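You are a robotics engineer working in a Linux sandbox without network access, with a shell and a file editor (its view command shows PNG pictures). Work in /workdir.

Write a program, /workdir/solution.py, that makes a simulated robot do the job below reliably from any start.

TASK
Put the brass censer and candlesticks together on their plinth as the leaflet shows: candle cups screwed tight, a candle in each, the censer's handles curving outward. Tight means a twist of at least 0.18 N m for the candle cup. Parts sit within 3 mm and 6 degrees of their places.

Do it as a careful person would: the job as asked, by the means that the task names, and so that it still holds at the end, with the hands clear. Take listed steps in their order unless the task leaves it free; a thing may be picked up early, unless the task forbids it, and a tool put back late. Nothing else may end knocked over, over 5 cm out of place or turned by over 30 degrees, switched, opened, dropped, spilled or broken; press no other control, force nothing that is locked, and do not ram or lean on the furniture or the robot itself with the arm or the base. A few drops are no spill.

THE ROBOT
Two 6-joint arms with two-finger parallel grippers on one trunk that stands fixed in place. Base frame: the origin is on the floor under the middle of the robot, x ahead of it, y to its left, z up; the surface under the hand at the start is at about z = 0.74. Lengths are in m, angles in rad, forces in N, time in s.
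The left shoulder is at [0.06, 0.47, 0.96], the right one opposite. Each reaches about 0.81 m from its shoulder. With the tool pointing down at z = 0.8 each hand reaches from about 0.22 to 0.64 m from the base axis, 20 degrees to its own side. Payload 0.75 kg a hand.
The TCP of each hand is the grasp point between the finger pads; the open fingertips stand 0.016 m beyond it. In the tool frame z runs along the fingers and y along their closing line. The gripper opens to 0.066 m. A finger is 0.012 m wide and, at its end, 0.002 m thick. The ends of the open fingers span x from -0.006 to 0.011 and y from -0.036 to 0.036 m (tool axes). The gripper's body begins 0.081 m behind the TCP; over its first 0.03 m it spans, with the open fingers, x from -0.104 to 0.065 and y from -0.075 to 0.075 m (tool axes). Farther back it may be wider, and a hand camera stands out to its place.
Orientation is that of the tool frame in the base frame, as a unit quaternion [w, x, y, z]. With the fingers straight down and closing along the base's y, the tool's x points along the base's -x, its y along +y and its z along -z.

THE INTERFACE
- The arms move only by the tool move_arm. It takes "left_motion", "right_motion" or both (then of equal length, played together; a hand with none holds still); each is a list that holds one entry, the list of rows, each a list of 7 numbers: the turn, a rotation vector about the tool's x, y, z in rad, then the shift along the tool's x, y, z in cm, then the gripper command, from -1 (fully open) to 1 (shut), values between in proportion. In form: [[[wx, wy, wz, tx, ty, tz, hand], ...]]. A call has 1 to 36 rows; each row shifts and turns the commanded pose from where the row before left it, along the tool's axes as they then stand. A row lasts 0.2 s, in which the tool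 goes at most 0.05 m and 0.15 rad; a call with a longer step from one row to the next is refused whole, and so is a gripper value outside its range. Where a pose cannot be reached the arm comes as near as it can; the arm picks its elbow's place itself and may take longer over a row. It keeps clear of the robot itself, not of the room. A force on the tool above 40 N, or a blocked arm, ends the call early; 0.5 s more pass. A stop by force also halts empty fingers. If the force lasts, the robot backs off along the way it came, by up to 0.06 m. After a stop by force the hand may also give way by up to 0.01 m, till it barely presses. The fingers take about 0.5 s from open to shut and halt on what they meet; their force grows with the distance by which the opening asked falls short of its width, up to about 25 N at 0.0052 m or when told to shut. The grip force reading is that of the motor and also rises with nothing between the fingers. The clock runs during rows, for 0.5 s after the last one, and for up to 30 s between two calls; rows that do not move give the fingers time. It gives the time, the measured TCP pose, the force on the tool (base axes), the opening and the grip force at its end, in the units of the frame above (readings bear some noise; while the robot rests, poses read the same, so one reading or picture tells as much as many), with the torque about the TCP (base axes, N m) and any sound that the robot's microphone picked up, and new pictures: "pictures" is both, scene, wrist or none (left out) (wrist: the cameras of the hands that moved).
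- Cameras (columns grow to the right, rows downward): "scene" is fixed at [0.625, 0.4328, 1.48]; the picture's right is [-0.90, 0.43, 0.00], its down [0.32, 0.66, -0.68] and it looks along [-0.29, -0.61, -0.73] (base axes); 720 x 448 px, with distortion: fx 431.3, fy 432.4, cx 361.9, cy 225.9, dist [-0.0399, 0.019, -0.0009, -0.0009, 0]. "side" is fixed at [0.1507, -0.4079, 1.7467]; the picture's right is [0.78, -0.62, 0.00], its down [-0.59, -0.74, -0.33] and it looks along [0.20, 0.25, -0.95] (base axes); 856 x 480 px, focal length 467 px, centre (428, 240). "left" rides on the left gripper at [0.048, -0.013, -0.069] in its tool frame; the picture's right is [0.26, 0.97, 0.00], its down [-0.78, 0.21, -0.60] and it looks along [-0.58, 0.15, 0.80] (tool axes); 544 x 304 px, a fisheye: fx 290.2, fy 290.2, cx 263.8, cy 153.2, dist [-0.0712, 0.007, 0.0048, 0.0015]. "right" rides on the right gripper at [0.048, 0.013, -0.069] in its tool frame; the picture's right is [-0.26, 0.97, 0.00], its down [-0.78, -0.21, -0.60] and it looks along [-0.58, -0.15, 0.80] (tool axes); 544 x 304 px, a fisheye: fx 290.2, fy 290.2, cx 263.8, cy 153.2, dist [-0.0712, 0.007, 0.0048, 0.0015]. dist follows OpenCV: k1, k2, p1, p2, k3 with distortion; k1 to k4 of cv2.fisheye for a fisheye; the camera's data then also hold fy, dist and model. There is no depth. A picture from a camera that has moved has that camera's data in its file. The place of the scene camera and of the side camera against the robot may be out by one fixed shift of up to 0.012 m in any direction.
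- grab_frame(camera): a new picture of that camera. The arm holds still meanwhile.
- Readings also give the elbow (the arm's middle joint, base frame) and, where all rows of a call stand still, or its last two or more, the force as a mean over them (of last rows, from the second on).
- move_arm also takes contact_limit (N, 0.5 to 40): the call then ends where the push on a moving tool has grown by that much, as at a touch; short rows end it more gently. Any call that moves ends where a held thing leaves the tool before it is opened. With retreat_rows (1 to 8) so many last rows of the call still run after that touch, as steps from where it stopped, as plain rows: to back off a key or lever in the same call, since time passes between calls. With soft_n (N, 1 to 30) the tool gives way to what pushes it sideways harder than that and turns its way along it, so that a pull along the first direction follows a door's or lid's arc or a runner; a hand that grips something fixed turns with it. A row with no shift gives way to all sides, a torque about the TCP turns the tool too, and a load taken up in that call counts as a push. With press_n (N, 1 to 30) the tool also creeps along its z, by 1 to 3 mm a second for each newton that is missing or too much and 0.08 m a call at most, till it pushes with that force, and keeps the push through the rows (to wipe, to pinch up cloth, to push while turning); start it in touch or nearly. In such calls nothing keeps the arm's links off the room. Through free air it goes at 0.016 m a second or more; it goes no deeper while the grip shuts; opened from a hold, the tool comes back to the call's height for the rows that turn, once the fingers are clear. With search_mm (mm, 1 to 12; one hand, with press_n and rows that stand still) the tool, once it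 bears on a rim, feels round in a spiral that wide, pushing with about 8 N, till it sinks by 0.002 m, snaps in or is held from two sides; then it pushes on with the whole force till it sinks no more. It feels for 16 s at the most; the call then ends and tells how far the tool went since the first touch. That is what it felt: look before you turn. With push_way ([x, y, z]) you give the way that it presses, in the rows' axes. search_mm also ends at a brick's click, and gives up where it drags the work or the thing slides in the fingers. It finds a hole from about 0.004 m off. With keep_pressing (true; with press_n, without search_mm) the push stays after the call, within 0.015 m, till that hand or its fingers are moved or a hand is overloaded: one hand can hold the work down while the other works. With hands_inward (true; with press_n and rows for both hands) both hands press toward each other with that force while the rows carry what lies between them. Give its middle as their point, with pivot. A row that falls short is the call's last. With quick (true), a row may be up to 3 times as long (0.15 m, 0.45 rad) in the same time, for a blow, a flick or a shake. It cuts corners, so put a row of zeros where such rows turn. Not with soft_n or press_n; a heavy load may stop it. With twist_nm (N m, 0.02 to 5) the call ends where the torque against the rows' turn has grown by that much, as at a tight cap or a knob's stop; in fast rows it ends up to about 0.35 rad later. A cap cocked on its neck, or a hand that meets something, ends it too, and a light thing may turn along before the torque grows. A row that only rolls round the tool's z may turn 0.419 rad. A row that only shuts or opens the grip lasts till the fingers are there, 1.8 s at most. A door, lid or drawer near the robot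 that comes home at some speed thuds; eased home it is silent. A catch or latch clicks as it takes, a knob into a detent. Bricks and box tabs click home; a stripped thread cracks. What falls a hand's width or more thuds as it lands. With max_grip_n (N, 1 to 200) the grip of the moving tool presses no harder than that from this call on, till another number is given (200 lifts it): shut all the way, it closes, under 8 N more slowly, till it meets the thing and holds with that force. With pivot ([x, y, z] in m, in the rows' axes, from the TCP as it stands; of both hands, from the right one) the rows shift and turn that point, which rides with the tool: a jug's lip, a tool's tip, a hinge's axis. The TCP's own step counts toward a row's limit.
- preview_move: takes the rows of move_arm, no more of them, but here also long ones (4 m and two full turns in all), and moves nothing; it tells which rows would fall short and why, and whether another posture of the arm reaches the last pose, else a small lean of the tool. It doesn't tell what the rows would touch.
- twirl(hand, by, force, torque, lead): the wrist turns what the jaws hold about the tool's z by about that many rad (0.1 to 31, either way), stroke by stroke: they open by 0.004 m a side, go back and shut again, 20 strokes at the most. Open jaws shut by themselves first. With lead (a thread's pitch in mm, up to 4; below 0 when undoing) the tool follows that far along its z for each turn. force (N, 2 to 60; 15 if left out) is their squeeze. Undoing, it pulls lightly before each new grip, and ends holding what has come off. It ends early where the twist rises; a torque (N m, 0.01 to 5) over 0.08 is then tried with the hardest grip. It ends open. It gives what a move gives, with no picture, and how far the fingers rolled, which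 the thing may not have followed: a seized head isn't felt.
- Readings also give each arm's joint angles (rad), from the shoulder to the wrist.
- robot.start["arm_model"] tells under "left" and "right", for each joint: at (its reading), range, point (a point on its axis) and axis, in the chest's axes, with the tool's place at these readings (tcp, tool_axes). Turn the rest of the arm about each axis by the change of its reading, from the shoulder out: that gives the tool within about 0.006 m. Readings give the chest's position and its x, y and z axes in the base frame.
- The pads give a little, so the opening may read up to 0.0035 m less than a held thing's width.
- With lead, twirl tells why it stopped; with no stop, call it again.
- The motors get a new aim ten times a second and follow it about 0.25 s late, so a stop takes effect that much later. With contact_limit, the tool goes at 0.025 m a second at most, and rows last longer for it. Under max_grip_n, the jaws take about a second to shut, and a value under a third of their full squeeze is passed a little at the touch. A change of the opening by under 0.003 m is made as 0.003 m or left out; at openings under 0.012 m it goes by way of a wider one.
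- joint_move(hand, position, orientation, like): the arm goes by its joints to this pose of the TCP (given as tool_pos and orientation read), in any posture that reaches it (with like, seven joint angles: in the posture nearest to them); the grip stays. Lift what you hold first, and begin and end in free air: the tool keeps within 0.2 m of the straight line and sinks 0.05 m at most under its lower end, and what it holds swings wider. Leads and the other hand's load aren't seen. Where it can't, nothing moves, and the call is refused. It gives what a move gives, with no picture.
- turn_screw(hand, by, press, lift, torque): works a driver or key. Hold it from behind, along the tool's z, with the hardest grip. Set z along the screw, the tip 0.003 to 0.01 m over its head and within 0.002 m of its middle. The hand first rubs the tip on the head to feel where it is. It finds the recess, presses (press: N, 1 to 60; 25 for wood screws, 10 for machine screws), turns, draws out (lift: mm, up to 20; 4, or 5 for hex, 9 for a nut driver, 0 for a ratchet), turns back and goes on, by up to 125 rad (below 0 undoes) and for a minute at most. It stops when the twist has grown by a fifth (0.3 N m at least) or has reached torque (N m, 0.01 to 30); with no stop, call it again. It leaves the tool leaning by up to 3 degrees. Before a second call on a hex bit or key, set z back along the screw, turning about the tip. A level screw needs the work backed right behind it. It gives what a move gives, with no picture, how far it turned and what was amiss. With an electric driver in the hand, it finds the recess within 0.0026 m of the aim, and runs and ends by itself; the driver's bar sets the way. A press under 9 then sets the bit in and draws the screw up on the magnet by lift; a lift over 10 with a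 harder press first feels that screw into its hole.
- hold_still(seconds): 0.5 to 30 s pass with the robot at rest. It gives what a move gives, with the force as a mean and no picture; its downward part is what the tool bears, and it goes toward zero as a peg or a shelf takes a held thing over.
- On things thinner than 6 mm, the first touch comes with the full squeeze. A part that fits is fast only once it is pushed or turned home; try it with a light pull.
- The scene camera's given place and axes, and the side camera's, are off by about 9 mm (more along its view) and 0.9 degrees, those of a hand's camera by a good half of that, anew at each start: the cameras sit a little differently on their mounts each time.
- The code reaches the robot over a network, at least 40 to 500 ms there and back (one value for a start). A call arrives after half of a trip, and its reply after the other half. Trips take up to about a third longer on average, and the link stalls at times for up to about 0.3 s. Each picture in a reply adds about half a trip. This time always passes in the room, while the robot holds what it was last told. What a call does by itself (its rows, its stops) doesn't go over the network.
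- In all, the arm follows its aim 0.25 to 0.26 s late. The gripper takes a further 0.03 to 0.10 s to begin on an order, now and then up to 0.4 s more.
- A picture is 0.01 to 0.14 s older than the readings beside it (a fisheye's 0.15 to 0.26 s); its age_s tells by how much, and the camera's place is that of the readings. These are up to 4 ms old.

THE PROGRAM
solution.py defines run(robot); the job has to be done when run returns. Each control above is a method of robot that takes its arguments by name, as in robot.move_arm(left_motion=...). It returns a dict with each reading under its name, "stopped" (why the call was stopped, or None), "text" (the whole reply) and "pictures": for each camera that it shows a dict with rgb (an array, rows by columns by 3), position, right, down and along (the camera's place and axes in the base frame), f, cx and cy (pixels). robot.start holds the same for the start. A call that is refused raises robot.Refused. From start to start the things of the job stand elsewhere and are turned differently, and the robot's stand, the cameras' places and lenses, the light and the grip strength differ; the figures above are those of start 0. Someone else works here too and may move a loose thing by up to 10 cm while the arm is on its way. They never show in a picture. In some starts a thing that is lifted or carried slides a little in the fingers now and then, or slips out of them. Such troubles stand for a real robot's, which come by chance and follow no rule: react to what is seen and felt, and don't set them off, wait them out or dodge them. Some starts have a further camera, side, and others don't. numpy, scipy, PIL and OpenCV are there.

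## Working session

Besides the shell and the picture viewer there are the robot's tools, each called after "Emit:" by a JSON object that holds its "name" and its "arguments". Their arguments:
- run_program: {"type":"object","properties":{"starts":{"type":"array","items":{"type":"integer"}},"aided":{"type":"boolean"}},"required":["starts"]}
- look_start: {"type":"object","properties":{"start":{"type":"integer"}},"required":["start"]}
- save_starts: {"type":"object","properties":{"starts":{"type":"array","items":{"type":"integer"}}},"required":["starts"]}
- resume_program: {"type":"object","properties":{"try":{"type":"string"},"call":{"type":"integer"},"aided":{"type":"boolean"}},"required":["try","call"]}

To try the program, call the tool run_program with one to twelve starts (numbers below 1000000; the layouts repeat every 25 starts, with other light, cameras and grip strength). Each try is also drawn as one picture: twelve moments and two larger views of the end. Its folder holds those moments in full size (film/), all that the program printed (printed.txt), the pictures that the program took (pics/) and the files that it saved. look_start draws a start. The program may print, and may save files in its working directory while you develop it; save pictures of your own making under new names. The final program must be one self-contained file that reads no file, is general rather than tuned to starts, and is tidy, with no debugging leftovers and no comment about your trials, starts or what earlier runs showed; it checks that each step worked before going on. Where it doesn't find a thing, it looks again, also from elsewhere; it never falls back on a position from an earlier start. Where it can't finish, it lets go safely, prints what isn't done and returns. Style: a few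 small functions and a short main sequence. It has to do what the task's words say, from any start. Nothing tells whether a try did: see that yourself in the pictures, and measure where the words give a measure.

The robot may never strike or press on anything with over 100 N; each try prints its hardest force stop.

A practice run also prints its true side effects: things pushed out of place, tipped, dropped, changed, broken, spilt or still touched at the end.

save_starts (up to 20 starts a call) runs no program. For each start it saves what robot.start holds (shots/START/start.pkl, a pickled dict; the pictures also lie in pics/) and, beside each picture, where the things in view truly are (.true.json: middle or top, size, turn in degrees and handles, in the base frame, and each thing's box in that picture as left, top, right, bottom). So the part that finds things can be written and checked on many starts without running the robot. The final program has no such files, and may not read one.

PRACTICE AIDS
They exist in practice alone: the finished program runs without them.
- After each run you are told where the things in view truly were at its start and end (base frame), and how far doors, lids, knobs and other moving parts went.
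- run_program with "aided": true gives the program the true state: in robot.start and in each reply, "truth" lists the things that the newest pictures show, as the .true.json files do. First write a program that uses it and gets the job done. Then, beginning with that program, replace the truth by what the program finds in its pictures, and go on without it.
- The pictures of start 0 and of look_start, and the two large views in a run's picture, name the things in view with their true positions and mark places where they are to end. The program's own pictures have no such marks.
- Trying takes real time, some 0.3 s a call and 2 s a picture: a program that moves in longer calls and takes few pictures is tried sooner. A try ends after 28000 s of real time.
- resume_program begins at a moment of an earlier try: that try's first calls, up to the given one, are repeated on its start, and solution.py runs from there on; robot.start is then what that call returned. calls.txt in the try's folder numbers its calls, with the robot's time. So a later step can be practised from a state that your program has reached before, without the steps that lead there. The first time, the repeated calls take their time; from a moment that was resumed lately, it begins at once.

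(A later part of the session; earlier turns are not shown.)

```bash
cd /workdir; cat src/a_geom.py src/b_shape.py src/c_parts.py src/d_view.py
```

```text
"""Puts the brass altar set together on its plinth, in the leaflet's order.

The hand cameras do the measuring: the edges of known shapes are fitted to each picture, and one
filter keeps the parts' places together with the errors of the arms' readings.
"""
from dataclasses import dataclass

import cv2
import numpy as np
from scipy.linalg import block_diag
from scipy.spatial import ConvexHull, KDTree
from scipy.spatial.transform import Rotation

MM = 0.001
DEG = np.pi / 180
UP = np.array([0.0, 0.0, 1.0])


# ---------------------------------------------------------------- poses

def frame(place=(0, 0, 0), turn=(0, 0, 0)):
    """A pose from a place and a rotation vector or matrix."""
    pose = np.eye(4)
    pose[:3, :3] = turn if np.ndim(turn) == 2 else cv2.Rodrigues(np.array(turn, float))[0]
    pose[:3, 3] = place
    return pose


def inverse(pose):
    return frame(-pose[:3, :3].T @ pose[:3, 3], pose[:3, :3].T)


def apply(pose, points):
    return np.asarray(points) @ pose[:3, :3].T + pose[:3, 3]


def rotvec(matrix):
    return Rotation.from_matrix(matrix).as_rotvec()


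def nudged(pose, step):
    """The pose shifted and turned about its own origin, both in the outer axes."""
    return frame(pose[:3, 3] + step[:3], frame(turn=step[3:])[:3, :3] @ pose[:3, :3])


def raised(pose, height):
    return frame(UP * height) @ pose


def gap(goal, pose):
    """The step that nudges pose into goal."""
    return np.r_[goal[:3, 3] - pose[:3, 3], rotvec(goal[:3, :3] @ pose[:3, :3].T)]


def heading(pose):
    return np.arctan2(pose[1, 0], pose[0, 0])


def lean(pose):
    return np.arccos(np.clip(pose[2, 2], -1, 1))


def wrap(angle, period=2 * np.pi):
    return (angle + period / 2) % period - period / 2


def length(vectors):
    return np.linalg.norm(vectors, axis=-1)


def unit(vectors):
    return vectors / np.maximum(length(vectors), 1e-12)[..., None]


# ---------------------------------------------------------------- shapes

class Solid:
    """A counter-clockwise outline (mm), spun about z or, given a depth range, drawn out along y."""
    CELL = 0.25 * MM

    def __init__(self, outline, depth=None, hollow=False):
        self.corners = np.array(outline, float) * MM
        self.depth = None if depth is None else np.array(depth, float) * MM
        self.hollow = hollow
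        self.sides = np.roll(self.corners, -1, 0) - self.corners
        self.normals = unit(self.sides)[:, ::-1] * [1, -1]
        self.origin = self.corners.min(0) - 2 * MM
        self.raster = None

    def holds(self, points, margin):
        """Which points lie inside by more than the margin."""
        if self.raster is None:
            cells = (self.corners - self.origin) / self.CELL
            image = np.zeros(np.int32(cells.max(0) + 9)[::-1], np.uint8)
            cv2.fillPoly(image, [np.int32(np.round(cells * 16))], 1, shift=4)
            if self.depth is None and self.corners[:, 0].min() == 0:
                image[:, :9] = image[:, 9:10]
            inner, outer = (cv2.distanceTransform(m, cv2.DIST_L2, 3) for m in (image, 1 - image))
            self.raster = np.where(image, inner - 1, -outer) * self.CELL
        x, y, z = np.moveaxis(points, -1, 0)
        across = np.hypot(x, y) if self.depth is None else x
        rows, cols = (np.clip((v - o) / self.CELL + 0.5, 0, n - 1).astype(int)
                      for v, o, n in zip((z, across), self.origin[::-1], self.raster.shape))
        inside = self.raster[rows, cols] > margin
        if self.depth is not None:
            inside &= (y > self.depth[0] + margin) & (y < self.depth[1] - margin)
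        return inside

    def edges(self, pitch):
        """Rows of (point, tangent, the two faces' normals) along all edges."""
        def spread(size):
            count = max(1, int(size / pitch + 0.3))
            return (np.arange(count)[:, None] + 0.5) / count

        def lift(pair, y=0.0):
            return np.array([pair[0], y, pair[1]])

        rows, along_y = [], np.array([0.0, 1.0, 0.0])
        for i, corner in enumerate(self.corners):
            before, after = self.normals[i - 1], self.normals[i]
            if self.depth is not None:
                near, far = self.depth
                rows.append((lift(corner, near) + spread(far - near) * along_y * (far - near),
                             along_y, lift(before), lift(after)))
                for y, sign in ((near, -1), (far, 1)):
                    rows.append((lift(corner, y) + spread(length(self.sides[i])) * lift(self.sides[i]),
                                 unit(lift(self.sides[i])), sign * along_y, lift(after)))
            elif corner[0] > 0:
                angle = 2 * np.pi * spread(max(2 * np.pi * corner[0], 12 * pitch))
                out = np.hstack([np.cos(angle), np.sin(angle), 0 * angle])
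                rows.append((out * corner[0] + UP * corner[1], np.cross(UP, out),
                             out * before[0] + UP * before[1], out * after[0] + UP * after[1]))
        edges = np.concatenate([np.stack(np.broadcast_arrays(*row), 1) for row in rows])
        edges[:, 2:] *= -1 if self.hollow else 1
        return edges

    def bands(self, pitch):
        """Rows of (radius, height, the normal's radial and upward part) over a spun solid's outside."""
        rows = [np.zeros((0, 4))]
        for corner, side, normal in zip(self.corners, self.sides, self.normals):
            if self.depth is None and normal[0] > 0.05:
                count = max(1, int(length(side) / pitch + 0.3))
                places = corner + (np.arange(count)[:, None] + 0.5) / count * side
                rows.append(np.c_[places, np.tile(normal, (count, 1))])
        return np.concatenate(rows)


def block(x, y, z, hollow=False):
    """A box from its ranges (mm); a single number stands for a range about zero."""
    x, y = ((-v, v) if np.isscalar(v) else v for v in (x, y))
    return Solid([(x[0], z[0]), (x[1], z[0]), (x[1], z[1]), (x[0], z[1])], y, hollow)


class Shape:
    """A union of solids with pockets, which can tell what edges it shows to an eye."""

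    def __init__(self, *solids, pitch=1.5):
        self.solids, self.pitch = solids, pitch * MM
        self.all_edges = np.concatenate([s.edges(self.pitch) for s in solids])
        self.bands = np.concatenate([s.bands(self.pitch) for s in solids])
        self.low, self.high = self.all_edges[:, 0].min(0), self.all_edges[:, 0].max(0)
        self.size, self.middle = length(self.high - self.low), (self.low + self.high) / 2
        self.dots = np.unique(np.round(self.all_edges[:, 0] / (4 * MM)), axis=0, return_index=True)[1]
        self.dots, self.real = self.all_edges[self.dots, 0], None

    def holds(self, points, margin=0.25 * MM):
        inside = np.zeros(points.shape[:-1], bool)
        for solid in self.solids:
            inside = inside & ~solid.holds(points, -margin) if solid.hollow else inside | solid.holds(points, margin)
        return inside

    def edges(self):
        """The solids' edges without those that lie flat on, or inside, the whole."""
        if self.real is None:
            point, _, first, second = np.moveaxis(self.all_edges, 1, 0)
            ring = np.linspace(0, 2 * np.pi, 24, endpoint=False)[:, None, None] + 0.13
            around = np.cos(ring) * first + np.sin(ring) * np.cross(self.all_edges[:, 1], first)
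            filled = self.holds(point + 1.2 * MM * around, 0).mean(0)
            sharp = (first * second).sum(1) < 0.5
            self.real = (filled > 0) & (filled < 0.9) & ~(sharp & (abs(filled - 0.5) < 0.09))
        return self.all_edges[self.real]

    def outline(self, eye):
        """Points, tangents, outward directions, and which of them are contours and which are creases."""
        point, tangent, first, second = np.moveaxis(self.edges(), 1, 0)
        facing = [(n * (eye - point)).sum(1) > 0 for n in (first, second)]
        contour = facing[0] != facing[1]
        crease = facing[0] & facing[1] & ((first * second).sum(1) < (0.7 if len(self.bands) else 0.98))
        parts = [(point, tangent, first + second, contour, crease)]
        radius, height, outward, upward = self.bands.T
        cosine = (radius - upward * (eye[2] - height) / outward) / max(np.hypot(*eye[:2]), 1e-6)
        for sign in (-1, 1):
            angle = np.arctan2(eye[1], eye[0]) + sign * np.arccos(np.clip(cosine, -1, 1))
            out = np.c_[np.cos(angle), np.sin(angle), 0 * angle]
            parts.append((out * radius[:, None] + np.outer(height, UP), np.outer(outward, UP) - out * upward[:, None],
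                          out * outward[:, None] + np.outer(upward, UP), abs(cosine) < 1, np.zeros(len(out), bool)))
        return [np.concatenate(column) for column in zip(*parts)]

    def hides(self, eye, points, margin=0.25 * MM):
        """Which points this shape hides from the eye; all in the shape's own frame."""
        rays = eye - points
        with np.errstate(divide='ignore', invalid='ignore'):
            ends = (np.array([self.low, self.high])[:, None] - points) / rays
        enter, leave = np.maximum(ends.min(0).max(1), 0), np.minimum(ends.max(0).min(1), 1)
        hit = enter < leave
        if hit.any():
            steps = enter[hit, None] + (leave - enter)[hit, None] * np.linspace(0.1, 1, 40) ** 1.6
            hit[hit] = self.holds(points[hit, None] + steps[..., None] * rays[hit, None], margin).any(1)
        return hit


# ---------------------------------------------------------------- the parts (mm, z up from the underside)

def spun(*profile, bore=0):
    """A turned solid from its (radius, height) profile, going up the outside."""
    return Solid([(bore, profile[0][1]), *profile, (bore, profile[-1][1])])


@dataclass(eq=False)
class Kind:
    name: str
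    shape: Shape
    period: float = 0       # the least turn that leaves it the same; 0 for a round thing
    matter: str = 'brass'
    grip: tuple = (0, 0)    # the x and z at which the fingers take it
    width: float = 0        # its width there
    flats: dict = None      # the bearings (degrees) at which the hand can take it, and how badly it then sees it
    bearer: object = None   # the kind on which it goes
    seat: tuple = (0, 0)    # its x and z there
    entry: float = 0        # how far above its seat it first meets its bearer


PLINTH = Kind('plinth', Shape(
    block(155.5, 52, (6, 26)), block((-155, -123), 55.5, (0, 16)), block((123, 155), 55.5, (0, 16)),
    block(29.5, 22.5, (21, 26), hollow=True),
    block((-137.5, -87), 25.3, (21, 26), hollow=True), block((87, 137.5), 25.3, (21, 26), hollow=True),
    pitch=4), np.pi, 'rosewood')
PEDESTAL = Kind('pedestal', Shape(
    block(28.5, 21.5, (0, 14.5)), spun((21, 14.5), (20, 16.5), (13, 22), (13, 28), (17.3, 33.8)),
    block(7.3, 4.3, (33.8, 45.7)), pitch=2), np.pi,
    grip=(0, 43), width=15, flats={90: 0, 270: 0}, bearer=PLINTH, seat=(0, 20.5), entry=5.5)
BOWL = Kind('bowl', Shape(
    spun((16.6, 0), (18, 3.5), (27.5, 13.7), (29.5, 23), (29.5, 31.3), (24.2, 40.8), (26.9, 49.5),
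         (21, 49.5), (21, 15)),
    block((-46.5, -25), 8.8, (17.6, 35)), block((25, 46.5), 8.8, (17.6, 35)),
    block((-43.2, -34.3), 5.3, (21, 35), hollow=True), block((34.3, 43.2), 5.3, (21, 35), hollow=True),
    pitch=2), np.pi, grip=(0, 49), width=54, bearer=PEDESTAL, seat=(0, 33.8), entry=12)
HANDLE = Kind('handle', Shape(Solid(
    [(-4, 0), (4, 0), (3.5, 22.5), (5.2, 34.7), (12.9, 43.3), (18.7, 53), (13.9, 57.8), (3, 49.9), (-3.5, 34.8),
     (-4, 22.5)], (-5.6, 5.6))), 2 * np.pi,
    grip=(3.5, 40), width=11.5, flats={0: 0, 180: 3}, bearer=BOWL, seat=(38.7, 21), entry=14)
LID = Kind('lid', Shape(
    spun((18, 0), (18, 6), (26.2, 6), (26.2, 13.8), (21.7, 20.9), (8.5, 27.2), (8.3, 30), (2.3, 30), (2.3, 41.5)),
    pitch=2), grip=(0, 39.5), width=4.6, bearer=BOWL, seat=(0, 43.5), entry=6)
FINIAL = Kind('finial', Shape(
    spun((7.8, 0), (7.5, 2), (5.5, 4), (8.5, 7.5), (10.7, 13.8), (6.7, 22), (1.1, 30.5))),
    grip=(0, 15), width=21, bearer=LID, seat=(0, 30), entry=11.5)
FOOT = Kind('candlestick foot', Shape(
    block(24.6, 24.6, (0, 14.2)), spun((22, 14.2), (21.9, 16.6), (15.9, 19.9), (16.5, 26.8), (3, 26.8), (3, 103.5)),
    pitch=2), np.pi / 2, grip=(0, 85), width=6, bearer=PLINTH, seat=(112.4, 20.5), entry=5.5)
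STEM = Kind('stem', Shape(
    spun((9.5, 0), (10.5, 1.7), (8.1, 5.1), (13.7, 14.3), (13.9, 19.1), (13.2, 24.2), (6.3, 40.7), (8.4, 46.7),
         (10.6, 50.6), (7.5, 53), (9.5, 56), bore=3.6)),
    grip=(0, 19), width=27.8, bearer=FOOT, seat=(0, 26.8), entry=77)
PAN = Kind('drip pan', Shape(
    spun((10, 0), (26.5, 1), (28.3, 11.9), (26, 11.9), (25.6, 5.8), (12.2, 5.8), (12, 10.3), bore=3.4),
    pitch=2.5), grip=(0, 11), width=57, bearer=FOOT, seat=(0, 82.8), entry=21)
CUP = Kind('candle cup', Shape(
    spun((9, 0), (9.5, 1.4), (8.1, 3), (11.7, 9.4), (12.6, 24.2), (14, 28.7), (9, 28.7), (9, 12.5))),
    grip=(0, 26), width=26.5, bearer=FOOT, seat=(0, 93.1), entry=10.4)
CANDLE = Kind('candle', Shape(spun((8, 0), (8, 53.5), (3, 60)), pitch=2), matter='wax',
              grip=(0, 42), width=16, bearer=CUP, seat=(0, 12.5), entry=16)
HANDLE_RACK = Kind('handle rack', Shape(block(13.9, 49.6, (0, 17.4)), pitch=3), np.pi, 'wood')
CANDLE_RACK = Kind('candle rack', Shape(block(15, 50, (0, 14.3)), pitch=3), np.pi, 'wood')

TABLE, TRAY = 0.740, 0.744
CENSER_PARTS = (PEDESTAL, BOWL, LID, FINIAL, HANDLE_RACK)
CANDLESTICK_PARTS = (FOOT, STEM, PAN, CUP, CANDLE_RACK)
ORDER = (PEDESTAL, BOWL, HANDLE, LID, FINIAL, FOOT, STEM, PAN, CUP, CANDLE)
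PAIRS = (HANDLE, FOOT, STEM, PAN, CUP, CANDLE)
RACKED = {HANDLE_RACK: HANDLE, CANDLE_RACK: CANDLE}


# ---------------------------------------------------------------- pictures

def ramp(value, zero, one):
    return np.clip((value - zero) / (one - zero), 0, 1)


def matter_maps(colour):
    """For each material, how much each pixel looks like it."""
    red, green, blue = np.moveaxis(colour + 4, -1, 0)
    warm, yellow = np.log(red / green), np.log(green / blue)
    brass = np.maximum(ramp(yellow, 0.55, 0.75), ramp(green, 238, 252))
    wood = ramp(yellow, 0.12, 0.25) * ramp(warm, 0.55, 0.4)
    table = np.percentile(green[wood > 0.9], 70) if (wood > 0.9).any() else 1
    return dict(brass=cv2.morphologyEx(brass, cv2.MORPH_CLOSE, np.ones((3, 3))),
                wax=ramp(warm, 0.85, 1.15) * ramp(yellow, 0.7, 0.5),
                wood=wood * ramp(yellow, 0.75, 0.6),
                rosewood=np.maximum(1 - wood, ramp(green / np.float32(table), 0.6, 0.4)),
                cloth=ramp(warm, 0.2, 0.35) * ramp(yellow, 0.28, 0.2))


class View:
    """A picture with its lens, its colour gradients and the camera's pose as far as it is known."""

    def __init__(self, picture, pose):
        self.lens, self.pose = picture, pose
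        self.colour = cv2.GaussianBlur(picture['rgb'].astype(np.float32), (0, 0), 0.7)
        self.slopes = [cv2.Scharr(self.colour, -1, *order, scale=1 / 32) for order in ((1, 0), (0, 1))]
        self.matter = matter_maps(self.colour)
        self.size = np.array(self.colour.shape[1::-1])

    @property
    def eye(self):
        return self.pose[:3, 3]

    def project(self, points):
        """The pixels at which points show."""
        lens = self.lens
        points = (points - self.eye) @ self.pose[:3, :3]
        off_axis = np.maximum(length(points[..., :2]), 1e-9)
        angle = np.arctan2(off_axis, points[..., 2])
        bent = angle * np.polyval([*lens['dist'][::-1], 1], np.minimum(angle, 1.3) ** 2)
        return points[..., :2] * (bent / off_axis)[..., None] * [lens['f'], lens['fy']] + [lens['cx'], lens['cy']]

    def sample(self, image, pixels):
        pixels = pixels.astype(np.float32)
        return cv2.remap(image, pixels, None, cv2.INTER_LINEAR, borderMode=cv2.BORDER_REPLICATE)

    def shows(self, points):
        pixels = self.project(points)
        return ((pixels > 4) & (pixels < self.size - 5)).all(-1)

    def contrast(self, pixels, normals):
        """How strongly the colour changes along the normals."""
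        across, down = (self.sample(slope, pixels) for slope in self.slopes)
        return length(across * normals[..., :1] + down * normals[..., 1:])

    def steps(self, pixels, normals, reach):
        """Edges on the normal through each pixel: offsets, and strengths from 0 to 1."""
        offsets = np.arange(-reach - 1, reach + 1.01, 0.5)
        line = pixels[:, None] + offsets[:, None] * normals[:, None]
        aside = normals[:, None, ::-1] * [1, -1]
        profile = sum(self.contrast(line + shift * aside, normals[:, None]) for shift in (-1.2, 0, 1.2)) / 3
        before, middle, after = profile[:, :-2], profile[:, 1:-1], profile[:, 2:]
        peak = (middle > before) & (middle >= after)
        shift = 0.25 * (before - after) / np.minimum(before - 2 * middle + after, -1e-6)
        strength = np.maximum(middle - 2.5, 0)
        strength = peak * strength / (strength + 8)
        best = np.argsort(-strength, 1)[:, :6]
        return [np.take_along_axis(a, best, 1) for a in (offsets[1:-1] + np.clip(shift, -0.5, 0.5), strength)]
```

```bash
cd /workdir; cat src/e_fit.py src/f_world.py
```

```text
# ---------------------------------------------------------------- fitting a shape to a picture

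def spread_of(shift, turn):
    """A pose's covariance from its deviations in mm and degrees, one for all three axes or one each."""
    return np.diag(np.r_[np.ones(3) * shift * MM, np.ones(3) * turn * DEG] ** 2)


def lever(points):
    """How points, given from a centre, move with a nudge about that centre."""
    turning = np.swapaxes(np.cross(np.eye(3), points[..., None, :]), -1, -2)
    return np.concatenate([np.broadcast_to(np.eye(3), turning.shape), turning], -1)


def hidden(eye, points, things):
    """Which points the things hide from the eye."""
    result = np.zeros(len(points), bool)
    for thing in things:
        if not result.all():
            result[~result] = thing.hides(eye, points[~result])
    return result


class Trace:
    """The edges that a thing should show in a view, and how their pixels move when it is nudged."""

    def __init__(self, view, kind, pose, others, most=240):
        self.view, self.kind, shape = view, kind, kind.shape
        eye = apply(inverse(pose), view.eye)
        point, tangent, outward, contour, crease = shape.outline(eye)
        keep = np.flatnonzero((contour | crease) & view.shows(apply(pose, point)))
        stride = 1 + len(keep) // (2 * most)
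        keep = keep[::stride]
        keep = keep[~shape.hides(eye, point[keep])]
        keep = keep[~hidden(view.eye, apply(pose, point[keep]), others)]
        beyond = point[keep] + 1.5 * MM * unit(outward[keep])
        beyond += 0.1 * unit(beyond - eye)
        alike = [other for other in others if other.kind and other.kind.matter == kind.matter]
        self.rim = contour[keep] & ~shape.hides(eye, beyond) & ~hidden(view.eye, apply(pose, beyond), alike)
        self.weight = np.where(contour[keep], 1, 0.5)
        points = apply(pose, point[keep])
        self.pixels = view.project(points)
        slopes = np.stack([view.project(points + 1e-5 * axis) - self.pixels for axis in np.eye(3)], -1) / 1e-5
        along, out = (np.einsum('nij,nj->ni', slopes, v[keep] @ pose[:3, :3].T) for v in (tangent, outward))
        self.normals = unit(along)[:, ::-1] * [1, -1]
        self.normals *= np.where((self.normals * out).sum(1) < 0, -1, 1)[:, None]
        self.motion = slopes @ lever(points - pose[:3, 3])
        self.across = np.einsum('ni,nij->nj', self.normals, self.motion)
        self.extent = (length(along) * shape.pitch * stride)[self.rim].sum()

    def border(self, pixels, normals, margin):
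        """How much the thing's material lies inside the pixels and not outside."""
        inside, outside = (self.view.sample(self.view.matter[self.kind.matter], pixels + side * margin * normals)
                           for side in (-1, 1))
        return inside * (1 - outside)

    def rate(self, nudges, margin):
        """How well the rim lies on the picture after each nudge."""
        some = np.flatnonzero(self.rim)[::1 + self.rim.sum() // 70]
        pixels = self.pixels[some] + np.einsum('nij,kj->kni', self.motion[some], nudges)
        contrast = self.view.contrast(pixels, self.normals[some])
        return (self.border(pixels, self.normals[some], margin) + 0.5 * contrast / (contrast + 10)).mean(1)

    def doubt(self, spread):
        """How far the edges may be off, in pixels."""
        return np.sqrt(((self.across @ spread) * self.across).sum(1).mean())

    def seek(self, spread, count=700):
        """The best of many nudges within the spread, drawn ever closer round the best so far."""
        values, vectors = np.linalg.eigh(spread)
        root, best, scale = vectors * np.sqrt(np.maximum(values, 0)), np.zeros(6), 1.3
        draws, doubt = np.random.default_rng(0), self.doubt(spread)
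        while scale * doubt > 1:
            tries = np.vstack([best, best + scale * draws.normal(size=(count, 6))])
            margin = np.clip(0.5 * scale * doubt, 2, max(2, self.extent / 40))
            best = tries[np.argmax(self.rate(tries @ root.T, margin) - 0.004 * (tries ** 2).sum(1))]
            scale /= 2.2
        return root @ best

    def settle(self, spread, offset, blurs):
        """Draws the edges onto the picture's; offset is how far the pose is already from the expected one.

        Gives the further nudge, what the picture tells about it (matrix and vector) and the share of the
        edges that were met. A seventh unknown takes up a rim that shows a little too wide or too narrow.
        """
        found, strength = self.view.steps(self.pixels, self.normals, max(3, round(2.5 * blurs[0])))
        pixels = self.pixels[:, None] + found[..., None] * self.normals[:, None]
        border = self.border(pixels, self.normals[:, None], 2)
        strength = strength * np.where(self.rim[:, None], 0.25 + 0.75 * border, 0.6)
        design, nudge = np.c_[self.across, self.rim], np.zeros(7)
        for blur in blurs:
            pull = strength * np.exp(-0.5 * ((found - (design @ nudge)[:, None]) / blur) ** 2)
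            met = pull.sum(1) / (pull.sum(1) + 0.1)
            weighted = design.T * met * self.weight / max(1, len(met) / 80) / (0.5 * blur) ** 2
            matrix = weighted @ design + np.diag([0] * 6 + [1 / 0.4 ** 2])
            vector = weighted @ ((pull * found).sum(1) / (pull.sum(1) + 1e-9))
            link = matrix[:6, 6] / matrix[6, 6]
            info, told = matrix[:6, :6] - np.outer(link, matrix[6, :6]), vector[:6] - link * vector[6]
            told = told + info @ offset
            nudge[:6] = spread @ np.linalg.solve(np.eye(6) + info @ spread, told) - offset
            nudge[6] = (vector[6] - matrix[6, :6] @ nudge[:6]) / matrix[6, 6]
        return nudge[:6], info, told, np.average(met, weights=self.weight * (1 + self.rim))


@dataclass
class Fit:
    pose: np.ndarray
    info: np.ndarray
    told: np.ndarray
    met: float          # the share of the edges that were met
    border: float       # the share of the rim at which the material ends
    extent: float       # the rim's length in pixels
    score: float


def refine(view, kind, expected, spread, others, pose):
    """Settles a thing's edges from a pose on; None where too little of it shows."""
    for blurs in ((2.5, 2.5, 2, 2, 1.5, 1.5), (1.5, 1.2, 1.2, 1, 1, 1)):
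        trace = Trace(view, kind, pose, others)
        if trace.rim.sum() < 10:
            return None
        nudge, info, told, met = trace.settle(spread, gap(pose, expected), blurs)
        pose = nudged(pose, nudge)
    border = trace.border((trace.pixels + trace.motion @ nudge)[None], trace.normals, 2.5)[0, trace.rim].mean()
    off = gap(pose, expected)
    return Fit(pose, info, told, met, border, trace.extent,
               met + 0.3 * border - 0.002 * off @ np.linalg.solve(spread, off))


def fit(view, kind, expected, spread, others):
    """Fits a thing near its expected pose; None where too little of it would show."""
    trace = Trace(view, kind, expected, others)
    if trace.rim.sum() < 10 or trace.extent < max(40, 10 * trace.doubt(spread)):
        return None
    starts = [expected] + ([nudged(expected, trace.seek(spread))] if trace.doubt(spread) > 1.5 else [])
    fits = [found for start in starts if (found := refine(view, kind, expected, spread, others, start))]
    return max(fits, key=lambda found: found.score, default=None)


# ---------------------------------------------------------------- what is known of the things' places

def carried(arm_to_point, axes=np.eye(3)):
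    """How a point moves and turns with a nudge, given in those axes, of the thing that carries it."""
    return np.vstack([lever(arm_to_point), np.eye(6)[3:]]) @ block_diag(axes, axes)


class Body:
    """A thing with its pose on its parent: another thing, a hand or, with none, the table."""

    def __init__(self, kind):
        self.kind, self.parent, self.local = kind, None, np.eye(4)
        self.seen = None        # in the newest picture: True, False, or None if it was out of sight
        self.sightings = 0

    @property
    def pose(self):
        return self.local if self.parent is None else self.parent.pose @ self.local

    @property
    def place(self):
        return self.pose[:3, 3]

    def rests_on(self, other):
        return self.parent is other or isinstance(self.parent, Body) and self.parent.rests_on(other)

    def motion(self, point):
        return carried(point - self.place, np.eye(3) if self.parent is None else self.parent.pose[:3, :3])

    def correct(self, step):
        self.local = nudged(self.local, step)

    @property
    def dots(self):
        return apply(self.pose, self.kind.shape.dots)

    def hides(self, eye, points):
        inward = inverse(self.pose)
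        return self.kind.shape.hides(apply(inward, eye), apply(inward, points))


class World:
    """A Kalman filter over the poses of all things and the errors of both arms."""

    def __init__(self):
        self.cov, self.slots, self.bodies = np.zeros((0, 0)), {}, []
        self.back = 0.5         # the farthest x of any thing

    def reset(self, node, spread):
        """Forgets what was known of a thing or an arm, but for this spread."""
        if node not in self.slots:
            self.slots[node] = slice(len(self.cov), len(self.cov) + len(spread))
            self.cov = block_diag(self.cov, spread)
        self.fade(self.slots[node], 0, spread)

    def fade(self, slot, kept, spread):
        self.cov[slot] *= kept
        self.cov[:, slot] *= kept
        self.cov[slot, slot] += spread

    def loosen(self, body, spread):
        self.fade(self.slots[body], 1, spread)

    def put(self, body, parent, pose, spread):
        """Notes that a body is now on that parent."""
        body.parent, body.local = parent, pose if parent is None else inverse(parent.pose) @ pose
        self.reset(body, spread)
        if body not in self.bodies:
            self.bodies.append(body)
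        return body

    def forget(self, body):
        self.bodies = [b for b in self.bodies if b is not body and not b.rests_on(body)]

    def of_kind(self, kind):
        return [body for body in self.bodies if body.kind is kind]

    def motion(self, node, point):
        """How a point that rides on the node moves with each of the unknowns."""
        rows = np.zeros((6, len(self.cov)))
        while node is not None:
            rows[:, self.slots[node]] = node.motion(point)
            node = node.parent
        return rows

    def measure(self, arm, view, body):
        """Fits one body to the view and learns from it."""
        view.pose = arm.camera
        link = self.motion(body, body.place) - self.motion(arm, body.place)
        ray = body.place - view.eye
        noise = spread_of(0.1 + 0.7 * length(ray), 0.02 / body.kind.shape.size)
        noise[:3, :3] += np.outer(ray, ray) * 0.004 ** 2
        spread = link @ self.cov @ link.T + noise
        others = [arm.pads() if body.parent is arm else arm.fingers()] + [b for b in self.bodies if b is not body]
        found = fit(view, body.kind, body.pose, spread, others)
        body.found = found  # dbg
        body.seen = None if found is None else bool(found.met > 0.55 and found.border > 0.2)
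        if body.seen:
            gain = self.cov @ link.T @ np.linalg.inv(np.eye(6) + found.info @ spread)
            step = gain @ found.told
            self.cov = self.cov - gain @ found.info @ link @ self.cov
            self.cov = (self.cov + self.cov.T) / 2
            for node, slot in self.slots.items():
                node.correct(step[slot])
            view.pose = arm.camera
            body.sightings += 1
        return body.seen

    def study(self, arm, view):
        """Fits all bodies to the view: first what is in the hand, then the large and the well known."""
        def order(body):
            size = body.kind.shape.size / length(body.place - view.eye)
            doubt = np.sqrt(np.trace(self.cov[self.slots[body], self.slots[body]][:3, :3]))
            return body.parent is not arm, -size / (doubt + 3 * MM)

        for body in sorted(self.bodies, key=order):
            body.seen = None
            if length(body.place - view.eye) < 0.4 + body.kind.shape.size / 2:
                self.measure(arm, view, body)
```

```bash
cd /workdir; cat src/g_arm.py src/h_travel.py
```

```text
# ---------------------------------------------------------------- the arms

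JOINTS = [0, 1, 3, 4, 5, 6]
WIDEST = 0.066
FINGER_HULLS = [ConvexHull(np.array(corners) * MM).equations for corners in (
    [(9, 0, 16), (-1, 0, 16), (-23, 0, -45), (16, 0, -45), (14, 21, -19), (-14, 21, -19)],
    [(14, 19, -17), (16, 31, -21), (17, 36, -32), (21, 33, -55), (-21, 36, -30), (-26, 0, -55), (16, 0, -55),
     (-26, 55, -60)])]


class Trouble(Exception):
    """A step did not work out."""


def within_hull(eye, points, planes, margin):
    """Which lines from the eye to the points pass through a convex hull."""
    start, end = (p @ planes[:, :3].T + planes[:, 3] - margin for p in (eye, points))
    crossing = start / np.where(start == end, 1e-12, start - end)
    enter, leave = np.where(start > 0, crossing, 0).max(1), np.where(end > 0, crossing, 1).min(1)
    return (enter < leave) & ~((start > 0) & (end > 0)).any(1)


@dataclass
class Fingers:
    pose: np.ndarray
    width: float
    margin: float
    kind = None

    def hides(self, eye, points):
        inward, result = inverse(self.pose), np.zeros(len(points), bool)
        for side in (-1, 1):
            start, ends = (apply(inward, p) * [1, side, 1] - [0, self.width / 2, 0] for p in (eye, points))
            for planes in FINGER_HULLS:
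                result |= within_hull(start, ends, planes, self.margin)
        return result


class Linkage:
    """An arm's geometry, with the errors by which its hand lies elsewhere than it is read.

    The errors: joint offsets, sag, play, the hand's mount, the shoulder's mount, and a rest that holds
    only near the present posture.
    """
    parent = None
    REST = spread_of(1.0, 0.25)
    SPREAD = block_diag(np.diag(np.r_[[0.03] * 6, 0.05, 0.05, 0.3, [0.003] * 6] ** 2),
                        spread_of(1.5, 0.5), spread_of(3, 0.3), REST)

    def __init__(self, start, side):
        model = start['arm_model'][side]
        chest = frame(start['chest position'], np.array(start['chest axes']).T)
        self.zero = np.array(model['at'])[JOINTS]
        self.axes = unit(np.array(model['axis'])[JOINTS] @ chest[:3, :3].T)
        self.points = apply(chest, np.array(model['point'])[JOINTS])
        self.tool = chest @ frame(model['tcp'], Rotation.from_matrix(np.array(model['tool_axes']).T).as_matrix())
        self.low, self.high = (np.array(model['range'])[JOINTS] + [0.08, -0.08]).T
        self.low[2], self.low[4] = 0.33, 0.3        # short of the stretched elbow and the straight wrist
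        self.shoulder = self.points[1]
        self.errors = np.zeros(len(self.SPREAD))
        self.joints, self.slack, self.misread = self.zero, np.zeros(6), np.eye(4)

    def chain(self, joints):
        """The tool's pose by the plain geometry, and the joints' axes and places."""
        pose, axes, points = np.eye(4), [], []
        for axis, point, angle in zip(self.axes, self.points, joints - self.zero):
            axes.append(pose[:3, :3] @ axis)
            points.append(apply(pose, point))
            turn = frame(turn=axis * angle)
            turn[:3, 3] = point - turn[:3, :3] @ point
            pose = pose @ turn
        return pose @ self.tool, np.array(axes), np.array(points)

    def burdens(self, joints):
        """Numbers in proportion to the arm's weight on the shoulder, the elbow and the wrist."""
        pose, _, points = self.chain(joints)
        outward = unit((points[4] - self.shoulder) * [1, 1, 0])
        elbow, wrist, hand = (np.array([points[2], points[4], apply(pose, -0.1 * UP)]) - self.shoulder) @ outward
        return 0.8 * elbow + 0.4 * wrist + hand, 0.4 * wrist + hand - 1.4 * elbow, wrist - hand

    def bending(self, joints):
        """How the true joint angles depend on the first errors."""
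        sag = np.zeros((6, 3))
        sag[[1, 2, 4], [0, 1, 2]] = self.burdens(joints)
        return np.c_[np.eye(6), sag, np.diag(self.slack)]

    def hand_at(self, joints):
        """The hand's true pose at these joint readings, and how it moves with each joint."""
        bend, mount, base, rest = np.split(self.errors, [15, 21, 27])
        pose, axes, points = self.chain(joints + self.bending(joints) @ bend)
        slopes = np.vstack([np.cross(axes, pose[:3, 3] - points).T, axes.T])
        stand = frame(self.shoulder + base[:3], base[3:]) @ frame(-self.shoulder)
        return nudged(stand @ pose @ self.misread @ frame(mount[:3], mount[3:]), rest), slopes

    def correct(self, step):
        self.errors = self.errors + step
        self.pose, slopes = self.hand_at(self.joints)
        self.effects = np.c_[slopes @ self.bending(self.joints), carried(np.zeros(3), self.pose[:3, :3]),
                             carried(self.pose[:3, 3] - self.shoulder), np.eye(6)]

    def motion(self, point):
        return carried(point - self.pose[:3, 3]) @ self.effects

    def posture_toward(self, goal):
        """An ordinary posture, with the arm and the hand turned the way of the goal."""
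        bearings = [np.arctan2(*(place - self.shoulder)[1::-1]) for place in (goal[:3, 3], self.points[4])]
        joints = np.array([self.zero[0] + self.axes[0, 2] * (bearings[0] - bearings[1]), 0.5, 1.2, 0, 1.4, 0])
        pose, axes, _ = self.chain(joints)
        joints[5] = wrap(np.sign(axes[5, 2]) * (heading(goal) - heading(pose)))
        return joints

    def solve(self, goal, joints=None, stiff=0.3):
        """The joints that bring the hand nearest to a pose, and by how much they miss it.

        stiff is the length by which a turn's error counts against a shift's.
        """
        joints = np.clip(self.posture_toward(goal) if joints is None else joints, self.low, self.high)
        weights = np.repeat([1, stiff], 3)
        for _ in range(25):
            pose, slopes = self.hand_at(joints)
            miss, slopes = gap(goal, pose) * weights, slopes * weights[:, None]
            for _ in range(2):
                step = np.linalg.solve(slopes.T @ slopes + 1e-5 * np.eye(6), slopes.T @ miss)
                stuck = (joints <= self.low) & (step < 0) | (joints >= self.high) & (step > 0)
                slopes = slopes * ~stuck
            joints = np.clip(joints + step / max(1, abs(step).max() / 0.4), self.low, self.high)
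            if abs(step).max() < 1e-4:
                break
        return joints, length(miss)


class Arm(Linkage):
    """Moves an arm by its joints, taking up the band in which each of them sticks."""

    def __init__(self, robot, world, side):
        super().__init__(robot.start, side)
        self.robot, self.world, self.side = robot, world, side
        world.reset(self, self.SPREAD)
        self.note(robot.start)
        picture = robot.start['pictures'][side]
        axes = Rotation.from_matrix(np.array([picture[k] for k in ('right', 'down', 'along')]).T).as_matrix()
        self.mount = inverse(self.read) @ frame(picture['position'], axes)
        self.bias, self.opening = np.zeros(6), WIDEST
        self.lose_aim()

    @property
    def camera(self):
        return self.pose @ self.mount

    @property
    def place(self):
        return self.pose[:3, 3]

    @property
    def load(self):
        return next((body for body in self.world.bodies if body.parent is self), None)

    def fingers(self, margin=1.2 * MM):
        return Fingers(self.pose, self.width, margin)

    def pads(self):
        """The fingers as they hide what they hold, whose edges show right up to them."""
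        return Fingers(self.pose, max(self.width, self.load.kind.width * MM) + 1.2 * MM, 0)

    def note(self, reply):
        """Takes in the readings of a reply."""
        joints = np.array(reply[self.side + '_joint angles'])[JOINTS]
        kept, end = np.exp(-length(joints - self.joints) / 0.6), self.world.slots[self].stop
        self.world.fade(slice(end - 6, end), kept, (1 - kept ** 2) * self.REST)
        self.errors[-6:] *= kept
        w, *xyz = reply[self.side + '_orientation']
        self.read = frame(reply[self.side + '_tool_pos'], Rotation.from_quat([*xyz, w]).as_matrix())
        self.joints, self.misread = joints, inverse(self.chain(joints)[0]) @ self.read
        self.width, self.reply = reply[self.side + '_gripper_width'], reply
        self.correct(0)
        return reply

    def lose_aim(self):
        """After a stop the robot goes on from about where the hand is."""
        self.aim, self.command, self.slack, self.anchored = self.joints, self.read, np.zeros(6), False

    def anchor(self):
        """Sets the robot's commanded pose to a known one; the hand must be in free air."""
        self.command = self.chain(self.aim)[0]
        *xyz, w = Rotation.from_matrix(self.command[:3, :3]).as_quat()
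        self.note(self.robot.joint_move(hand=self.side, position=self.command[:3, 3].tolist(), orientation=[w, *xyz],
                                        like=np.insert(self.aim, 2, 0).tolist()))
        self.anchored = True

    def send(self, commands, **options):
        """Plays commanded poses; tells whether they ran to their end."""
        rows = []
        for command in commands:
            whole = gap(command, self.command)
            count = int(max(length(whole[:3]) / 0.047, length(whole[3:]) / 0.14)) + 1
            for _ in range(count):
                shift, turn = whole.reshape(2, 3) / count @ self.command[:3, :3]
                rows.append([*turn, *100 * shift, 1 - 2 * self.opening / WIDEST])
                self.command = nudged(self.command, whole / count)
        for first in range(0, len(rows), 36):
            motion = {self.side + '_motion': [np.array(rows[first:first + 36]).tolist()]}
            if self.note(self.robot.move_arm(**motion, **options))['stopped']:
                self.lose_aim()
                return False
        return True

    def paced(self, path, speed):
        """Points along a path of joint angles, one for each row, easing in and out."""
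        poses = [self.chain(joints)[0] for joints in path]
        steps = np.array([gap(b, a) for a, b in zip(poses, poses[1:])])
        rows = np.max([abs(np.diff(path, axis=0))[:, :3].max(1) / 0.07, length(steps[:, :3]) / 0.025,
                       length(steps[:, 3:]) / 0.09], 0) / speed
        rows = np.r_[0, np.cumsum(rows + 1e-9)]
        share = np.linspace(0, 1, int(rows[-1]) + 3)[1:]
        return np.array([np.interp(share ** 2 * (3 - 2 * share) * rows[-1], rows, angles) for angles in path.T]).T

    def lag(self, joints, slack):
        """How far the joints trail their aims under weight and friction, going the ways of slack (-1, 0 or 1)."""
        burden = self.burdens(joints)[0]
        sag, friction = [0, -5 - 27 * burden, -6, 0, -2, 0], [2.7, 8 + 14 * burden, 7, 3, 3.5, 3]
        return (sag + slack * friction) / 1000 + self.bias

    def follow(self, path, speed=1.0, free=True, **options):
        """Goes along a path of joint angles; after a move in free air it learns from what is left over."""
        aims, reached, start = [], self.joints, self.joints
        for joints in self.paced(np.array([self.joints, *path]), speed):
            moving = abs(joints - reached) > 0.0008
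            slack = np.where(moving, np.sign(joints - reached), self.slack)
            if not aims and (slack != self.slack).any():
                aims.append(np.where(slack != self.slack, reached + self.lag(reached, slack), self.aim))
            self.slack, reached = slack, np.where(moving, joints, reached)
            self.aim = np.where(moving, joints + self.lag(joints, slack), self.aim)
            aims.append(self.aim)
        if not self.send([self.chain(aim)[0] for aim in aims + aims[-1:]], **options):
            raise Trouble(f'the {self.side} arm was stopped: {self.reply["stopped"]}')
        if free and self.anchored:
            self.bias += 0.3 * np.clip(reached - self.joints, -0.01, 0.01) * ((self.joints - start) * self.slack > 0.008)

    def relax(self):
        """Stops pressing."""
        self.slack = np.zeros(6)
        self.aim = self.joints + self.lag(self.joints, self.slack)
        self.send([self.chain(self.aim)[0]])

    def line_to(self, goal):
        """The joint path of a straight line."""
        whole, path = gap(goal, self.pose), [self.joints]
        for share in np.linspace(0, 1, 2 + int(length(whole[:3]) / 0.015 + length(whole[3:]) / 0.2))[1:]:
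            path.append(self.solve(nudged(self.pose, share * whole), path[-1])[0])
        return path[1:]

    def glide(self, goal, speed=0.5, **options):
        self.follow(self.line_to(goal), speed, **options)

    def set_opening(self, opening, **options):
        self.opening = np.clip(opening, 0, WIDEST)
        self.send([self.command] * 4, **options)

    def picture(self):
        self.send([self.command], pictures='wrist')
        return self.reply['pictures'][self.side]

    def look(self):
        """Takes a picture and learns from it."""
        view = View(self.picture(), self.camera)
        self.world.study(self, view)
        return view


def finger_edges(width):
    """Points on the fingertips' outline in the hand's frame, with the direction in which each finger ends."""
    near, far, inner, outer = np.array([(9.14, 0.14, 16), (-1.14, 0, 16), (-10.2, 2.4, -10), (14.7, 15.5, -15)]) * MM
    rows = []
    for start, end, shares, outward in ((near, far, np.linspace(0.2, 0.8, 8), (0, -1, 0)),
                                        (far, inner, np.linspace(0.1, 1, 16), (0, -1, 0)),
                                        (near, outer, np.linspace(0.1, 0.75, 16), (1, 0, 1))):
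        points = start + shares[:, None] * (end - start) + [0, width / 2, 0]
        rows += [np.stack(np.broadcast_arrays(points, unit(end - start), outward), 1) * [1, side, 1]
                 for side in (-1, 1)]
    return np.moveaxis(np.concatenate(rows), 1, 0)


def fit_mount(mount, width, pictures):
    """The camera's true pose on the hand, by the dark fingertips in the brightest of several pictures."""
    view = View(dict(pictures[0], rgb=np.max([picture['rgb'] for picture in pictures], 0)), mount)
    points, tangents, outward = finger_edges(width)
    pixels = view.project(points)
    normals = unit(view.project(points + 1e-4 * tangents) - pixels)[:, ::-1] * [1, -1]
    normals *= np.sign(((view.project(points + 1e-4 * outward) - pixels) * normals).sum(1))[:, None]

    def rate(shifts):
        moved = view.project(points[::3] - shifts[:, None])
        inside, outside = (view.sample(view.colour, moved + side * normals[::3]).sum(-1) for side in (-2, 2))
        return np.clip(np.log((outside + 10) / (inside + 10)), -0.5, 0.8).mean(1)

    grid = np.stack(np.meshgrid(*[np.arange(-15, 15.1, 1) * MM] * 3), -1).reshape(-1, 3)
    nudge, spread = np.r_[grid[rate(grid).argmax()], 0, 0, 0], spread_of(5, 0.35)
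    for blur in (3, 2, 2, 1.5, 1, 1, 1):
        pixels = []
        for change in np.vstack([np.zeros(6), 1e-6 * np.eye(6)]):
            view.pose = nudged(mount, nudge + change)
            pixels.append(view.project(points))
        design = ((np.array(pixels[1:]) - pixels[0]) * normals).sum(-1) / 1e-6
        found, strength = view.steps(pixels[0], normals, 6)
        pull = strength * np.exp(-0.5 * (found / blur) ** 2)
        weighted = design / (pull.sum(1) + 0.1) * 4
        nudge = nudge + np.linalg.solve(weighted * pull.sum(1) @ design.T + np.linalg.inv(spread),
                                        weighted @ (pull * found).sum(1) - np.linalg.solve(spread, nudge))
    return nudged(mount, nudge), (pull.sum(1) > 0.1).mean()


# ---------------------------------------------------------------- keeping clear

def downward(place, bearing, pitch=0.0):
    """A hand pose whose camera looks toward the bearing, with the fingers swung out that way by the pitch."""
    return frame(place, UP * bearing) @ frame(turn=(0, np.pi - pitch, 0))


def hand_boxes(opening):
    """Boxes that hold the fingers, the gripper's body and its camera, as pairs of corners in the hand's frame."""
    fingers = np.array([[(-5, 0, 8), (11, 6, 16)], [(-8, 0, -2), (12, 11, 8)], [(-13, 0, -16), (15, 19, -2)],
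                        [(-21, 0, -32), (17, 35, -16)], [(-27, 0, -81), (21, 42, -32)]]) * MM + [0, opening / 2, 0]
    rest = np.array([[(25, -35, -100), (68, 35, -55)], [(-45, -75, -160), (45, 75, -81)],
                     [(-104, -28, -160), (0, 28, -81)]]) * MM
    return np.concatenate([fingers, np.sort(fingers * [1, -1, 1], axis=1), rest])


class Room:
    """What the hand has to keep clear of: the things, the table, and the leaflet that leans back behind them."""

    def __init__(self, world, skip=None):
        standing = [body for body in world.bodies if body is not skip and not isinstance(body.parent, Arm)]
        self.dots = np.concatenate([np.zeros((0, 3))] + [body.dots for body in standing])
        self.back = world.back = max(world.back, self.dots[:, 0].max(initial=0))

    def clearance(self, pose, boxes):
        """The least distance from these boxes of the hand to anything."""
        near = apply(inverse(pose), self.dots[length(self.dots[:, :2] - pose[:2, 3]) < 0.22])[:, None]
        things = length(np.maximum(np.maximum(boxes[:, 0] - near, near - boxes[:, 1]), 0)).min(initial=1)
        picks = np.indices((2, 2, 2)).reshape(3, -1).T
        x, _, z = apply(pose, boxes[:, picks, range(3)].reshape(-1, 3)).T
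        leaflet = (self.back + 0.05 + 0.55 * (z - TABLE) - x).min()
        return min(things, leaflet, z.min() - TABLE + 8 * MM)


def travel(arm, joints):
    """Goes to a posture: straight up, across above all things, and straight down."""
    room, goal, boxes = Room(arm.world), arm.hand_at(joints)[0], hand_boxes(arm.opening)
    if arm.load:
        dots = apply(arm.load.local, arm.load.kind.shape.dots)
        boxes = np.concatenate([boxes, [[dots.min(0), dots.max(0)]]])
    for height in max(arm.place[2], goal[2, 3]) + np.arange(0, 0.2, 0.015):
        first, last = (arm.solve(raised(pose, height - pose[2, 3]), seed, 0.1)[0]
                       for pose, seed in ((arm.pose, arm.joints), (goal, joints)))
        if min(room.clearance(arm.hand_at(q)[0], boxes) for q in np.linspace(first, last, 16)) > 0.022:
            break
    dbg('travel height %.3f' % height)
    for stop, speed in ((first, 0.7), (last, 1), (joints, 0.7)):
        if abs(stop - arm.joints).max() > 0.02 or stop is joints:
            arm.follow([stop], speed)
        if not arm.anchored and stop is last:
            arm.anchor()


def look_at(arm, x, y, bearing, height=0.23):
    """Brings the camera over a place on the table, to look at it toward the bearing."""
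    ahead = 0.45 * (height + 0.07) - 0.048
    pose = downward((x - ahead * np.cos(bearing), y - ahead * np.sin(bearing), TABLE + height), bearing)
    travel(arm, arm.solve(pose, stiff=0.1)[0])
```

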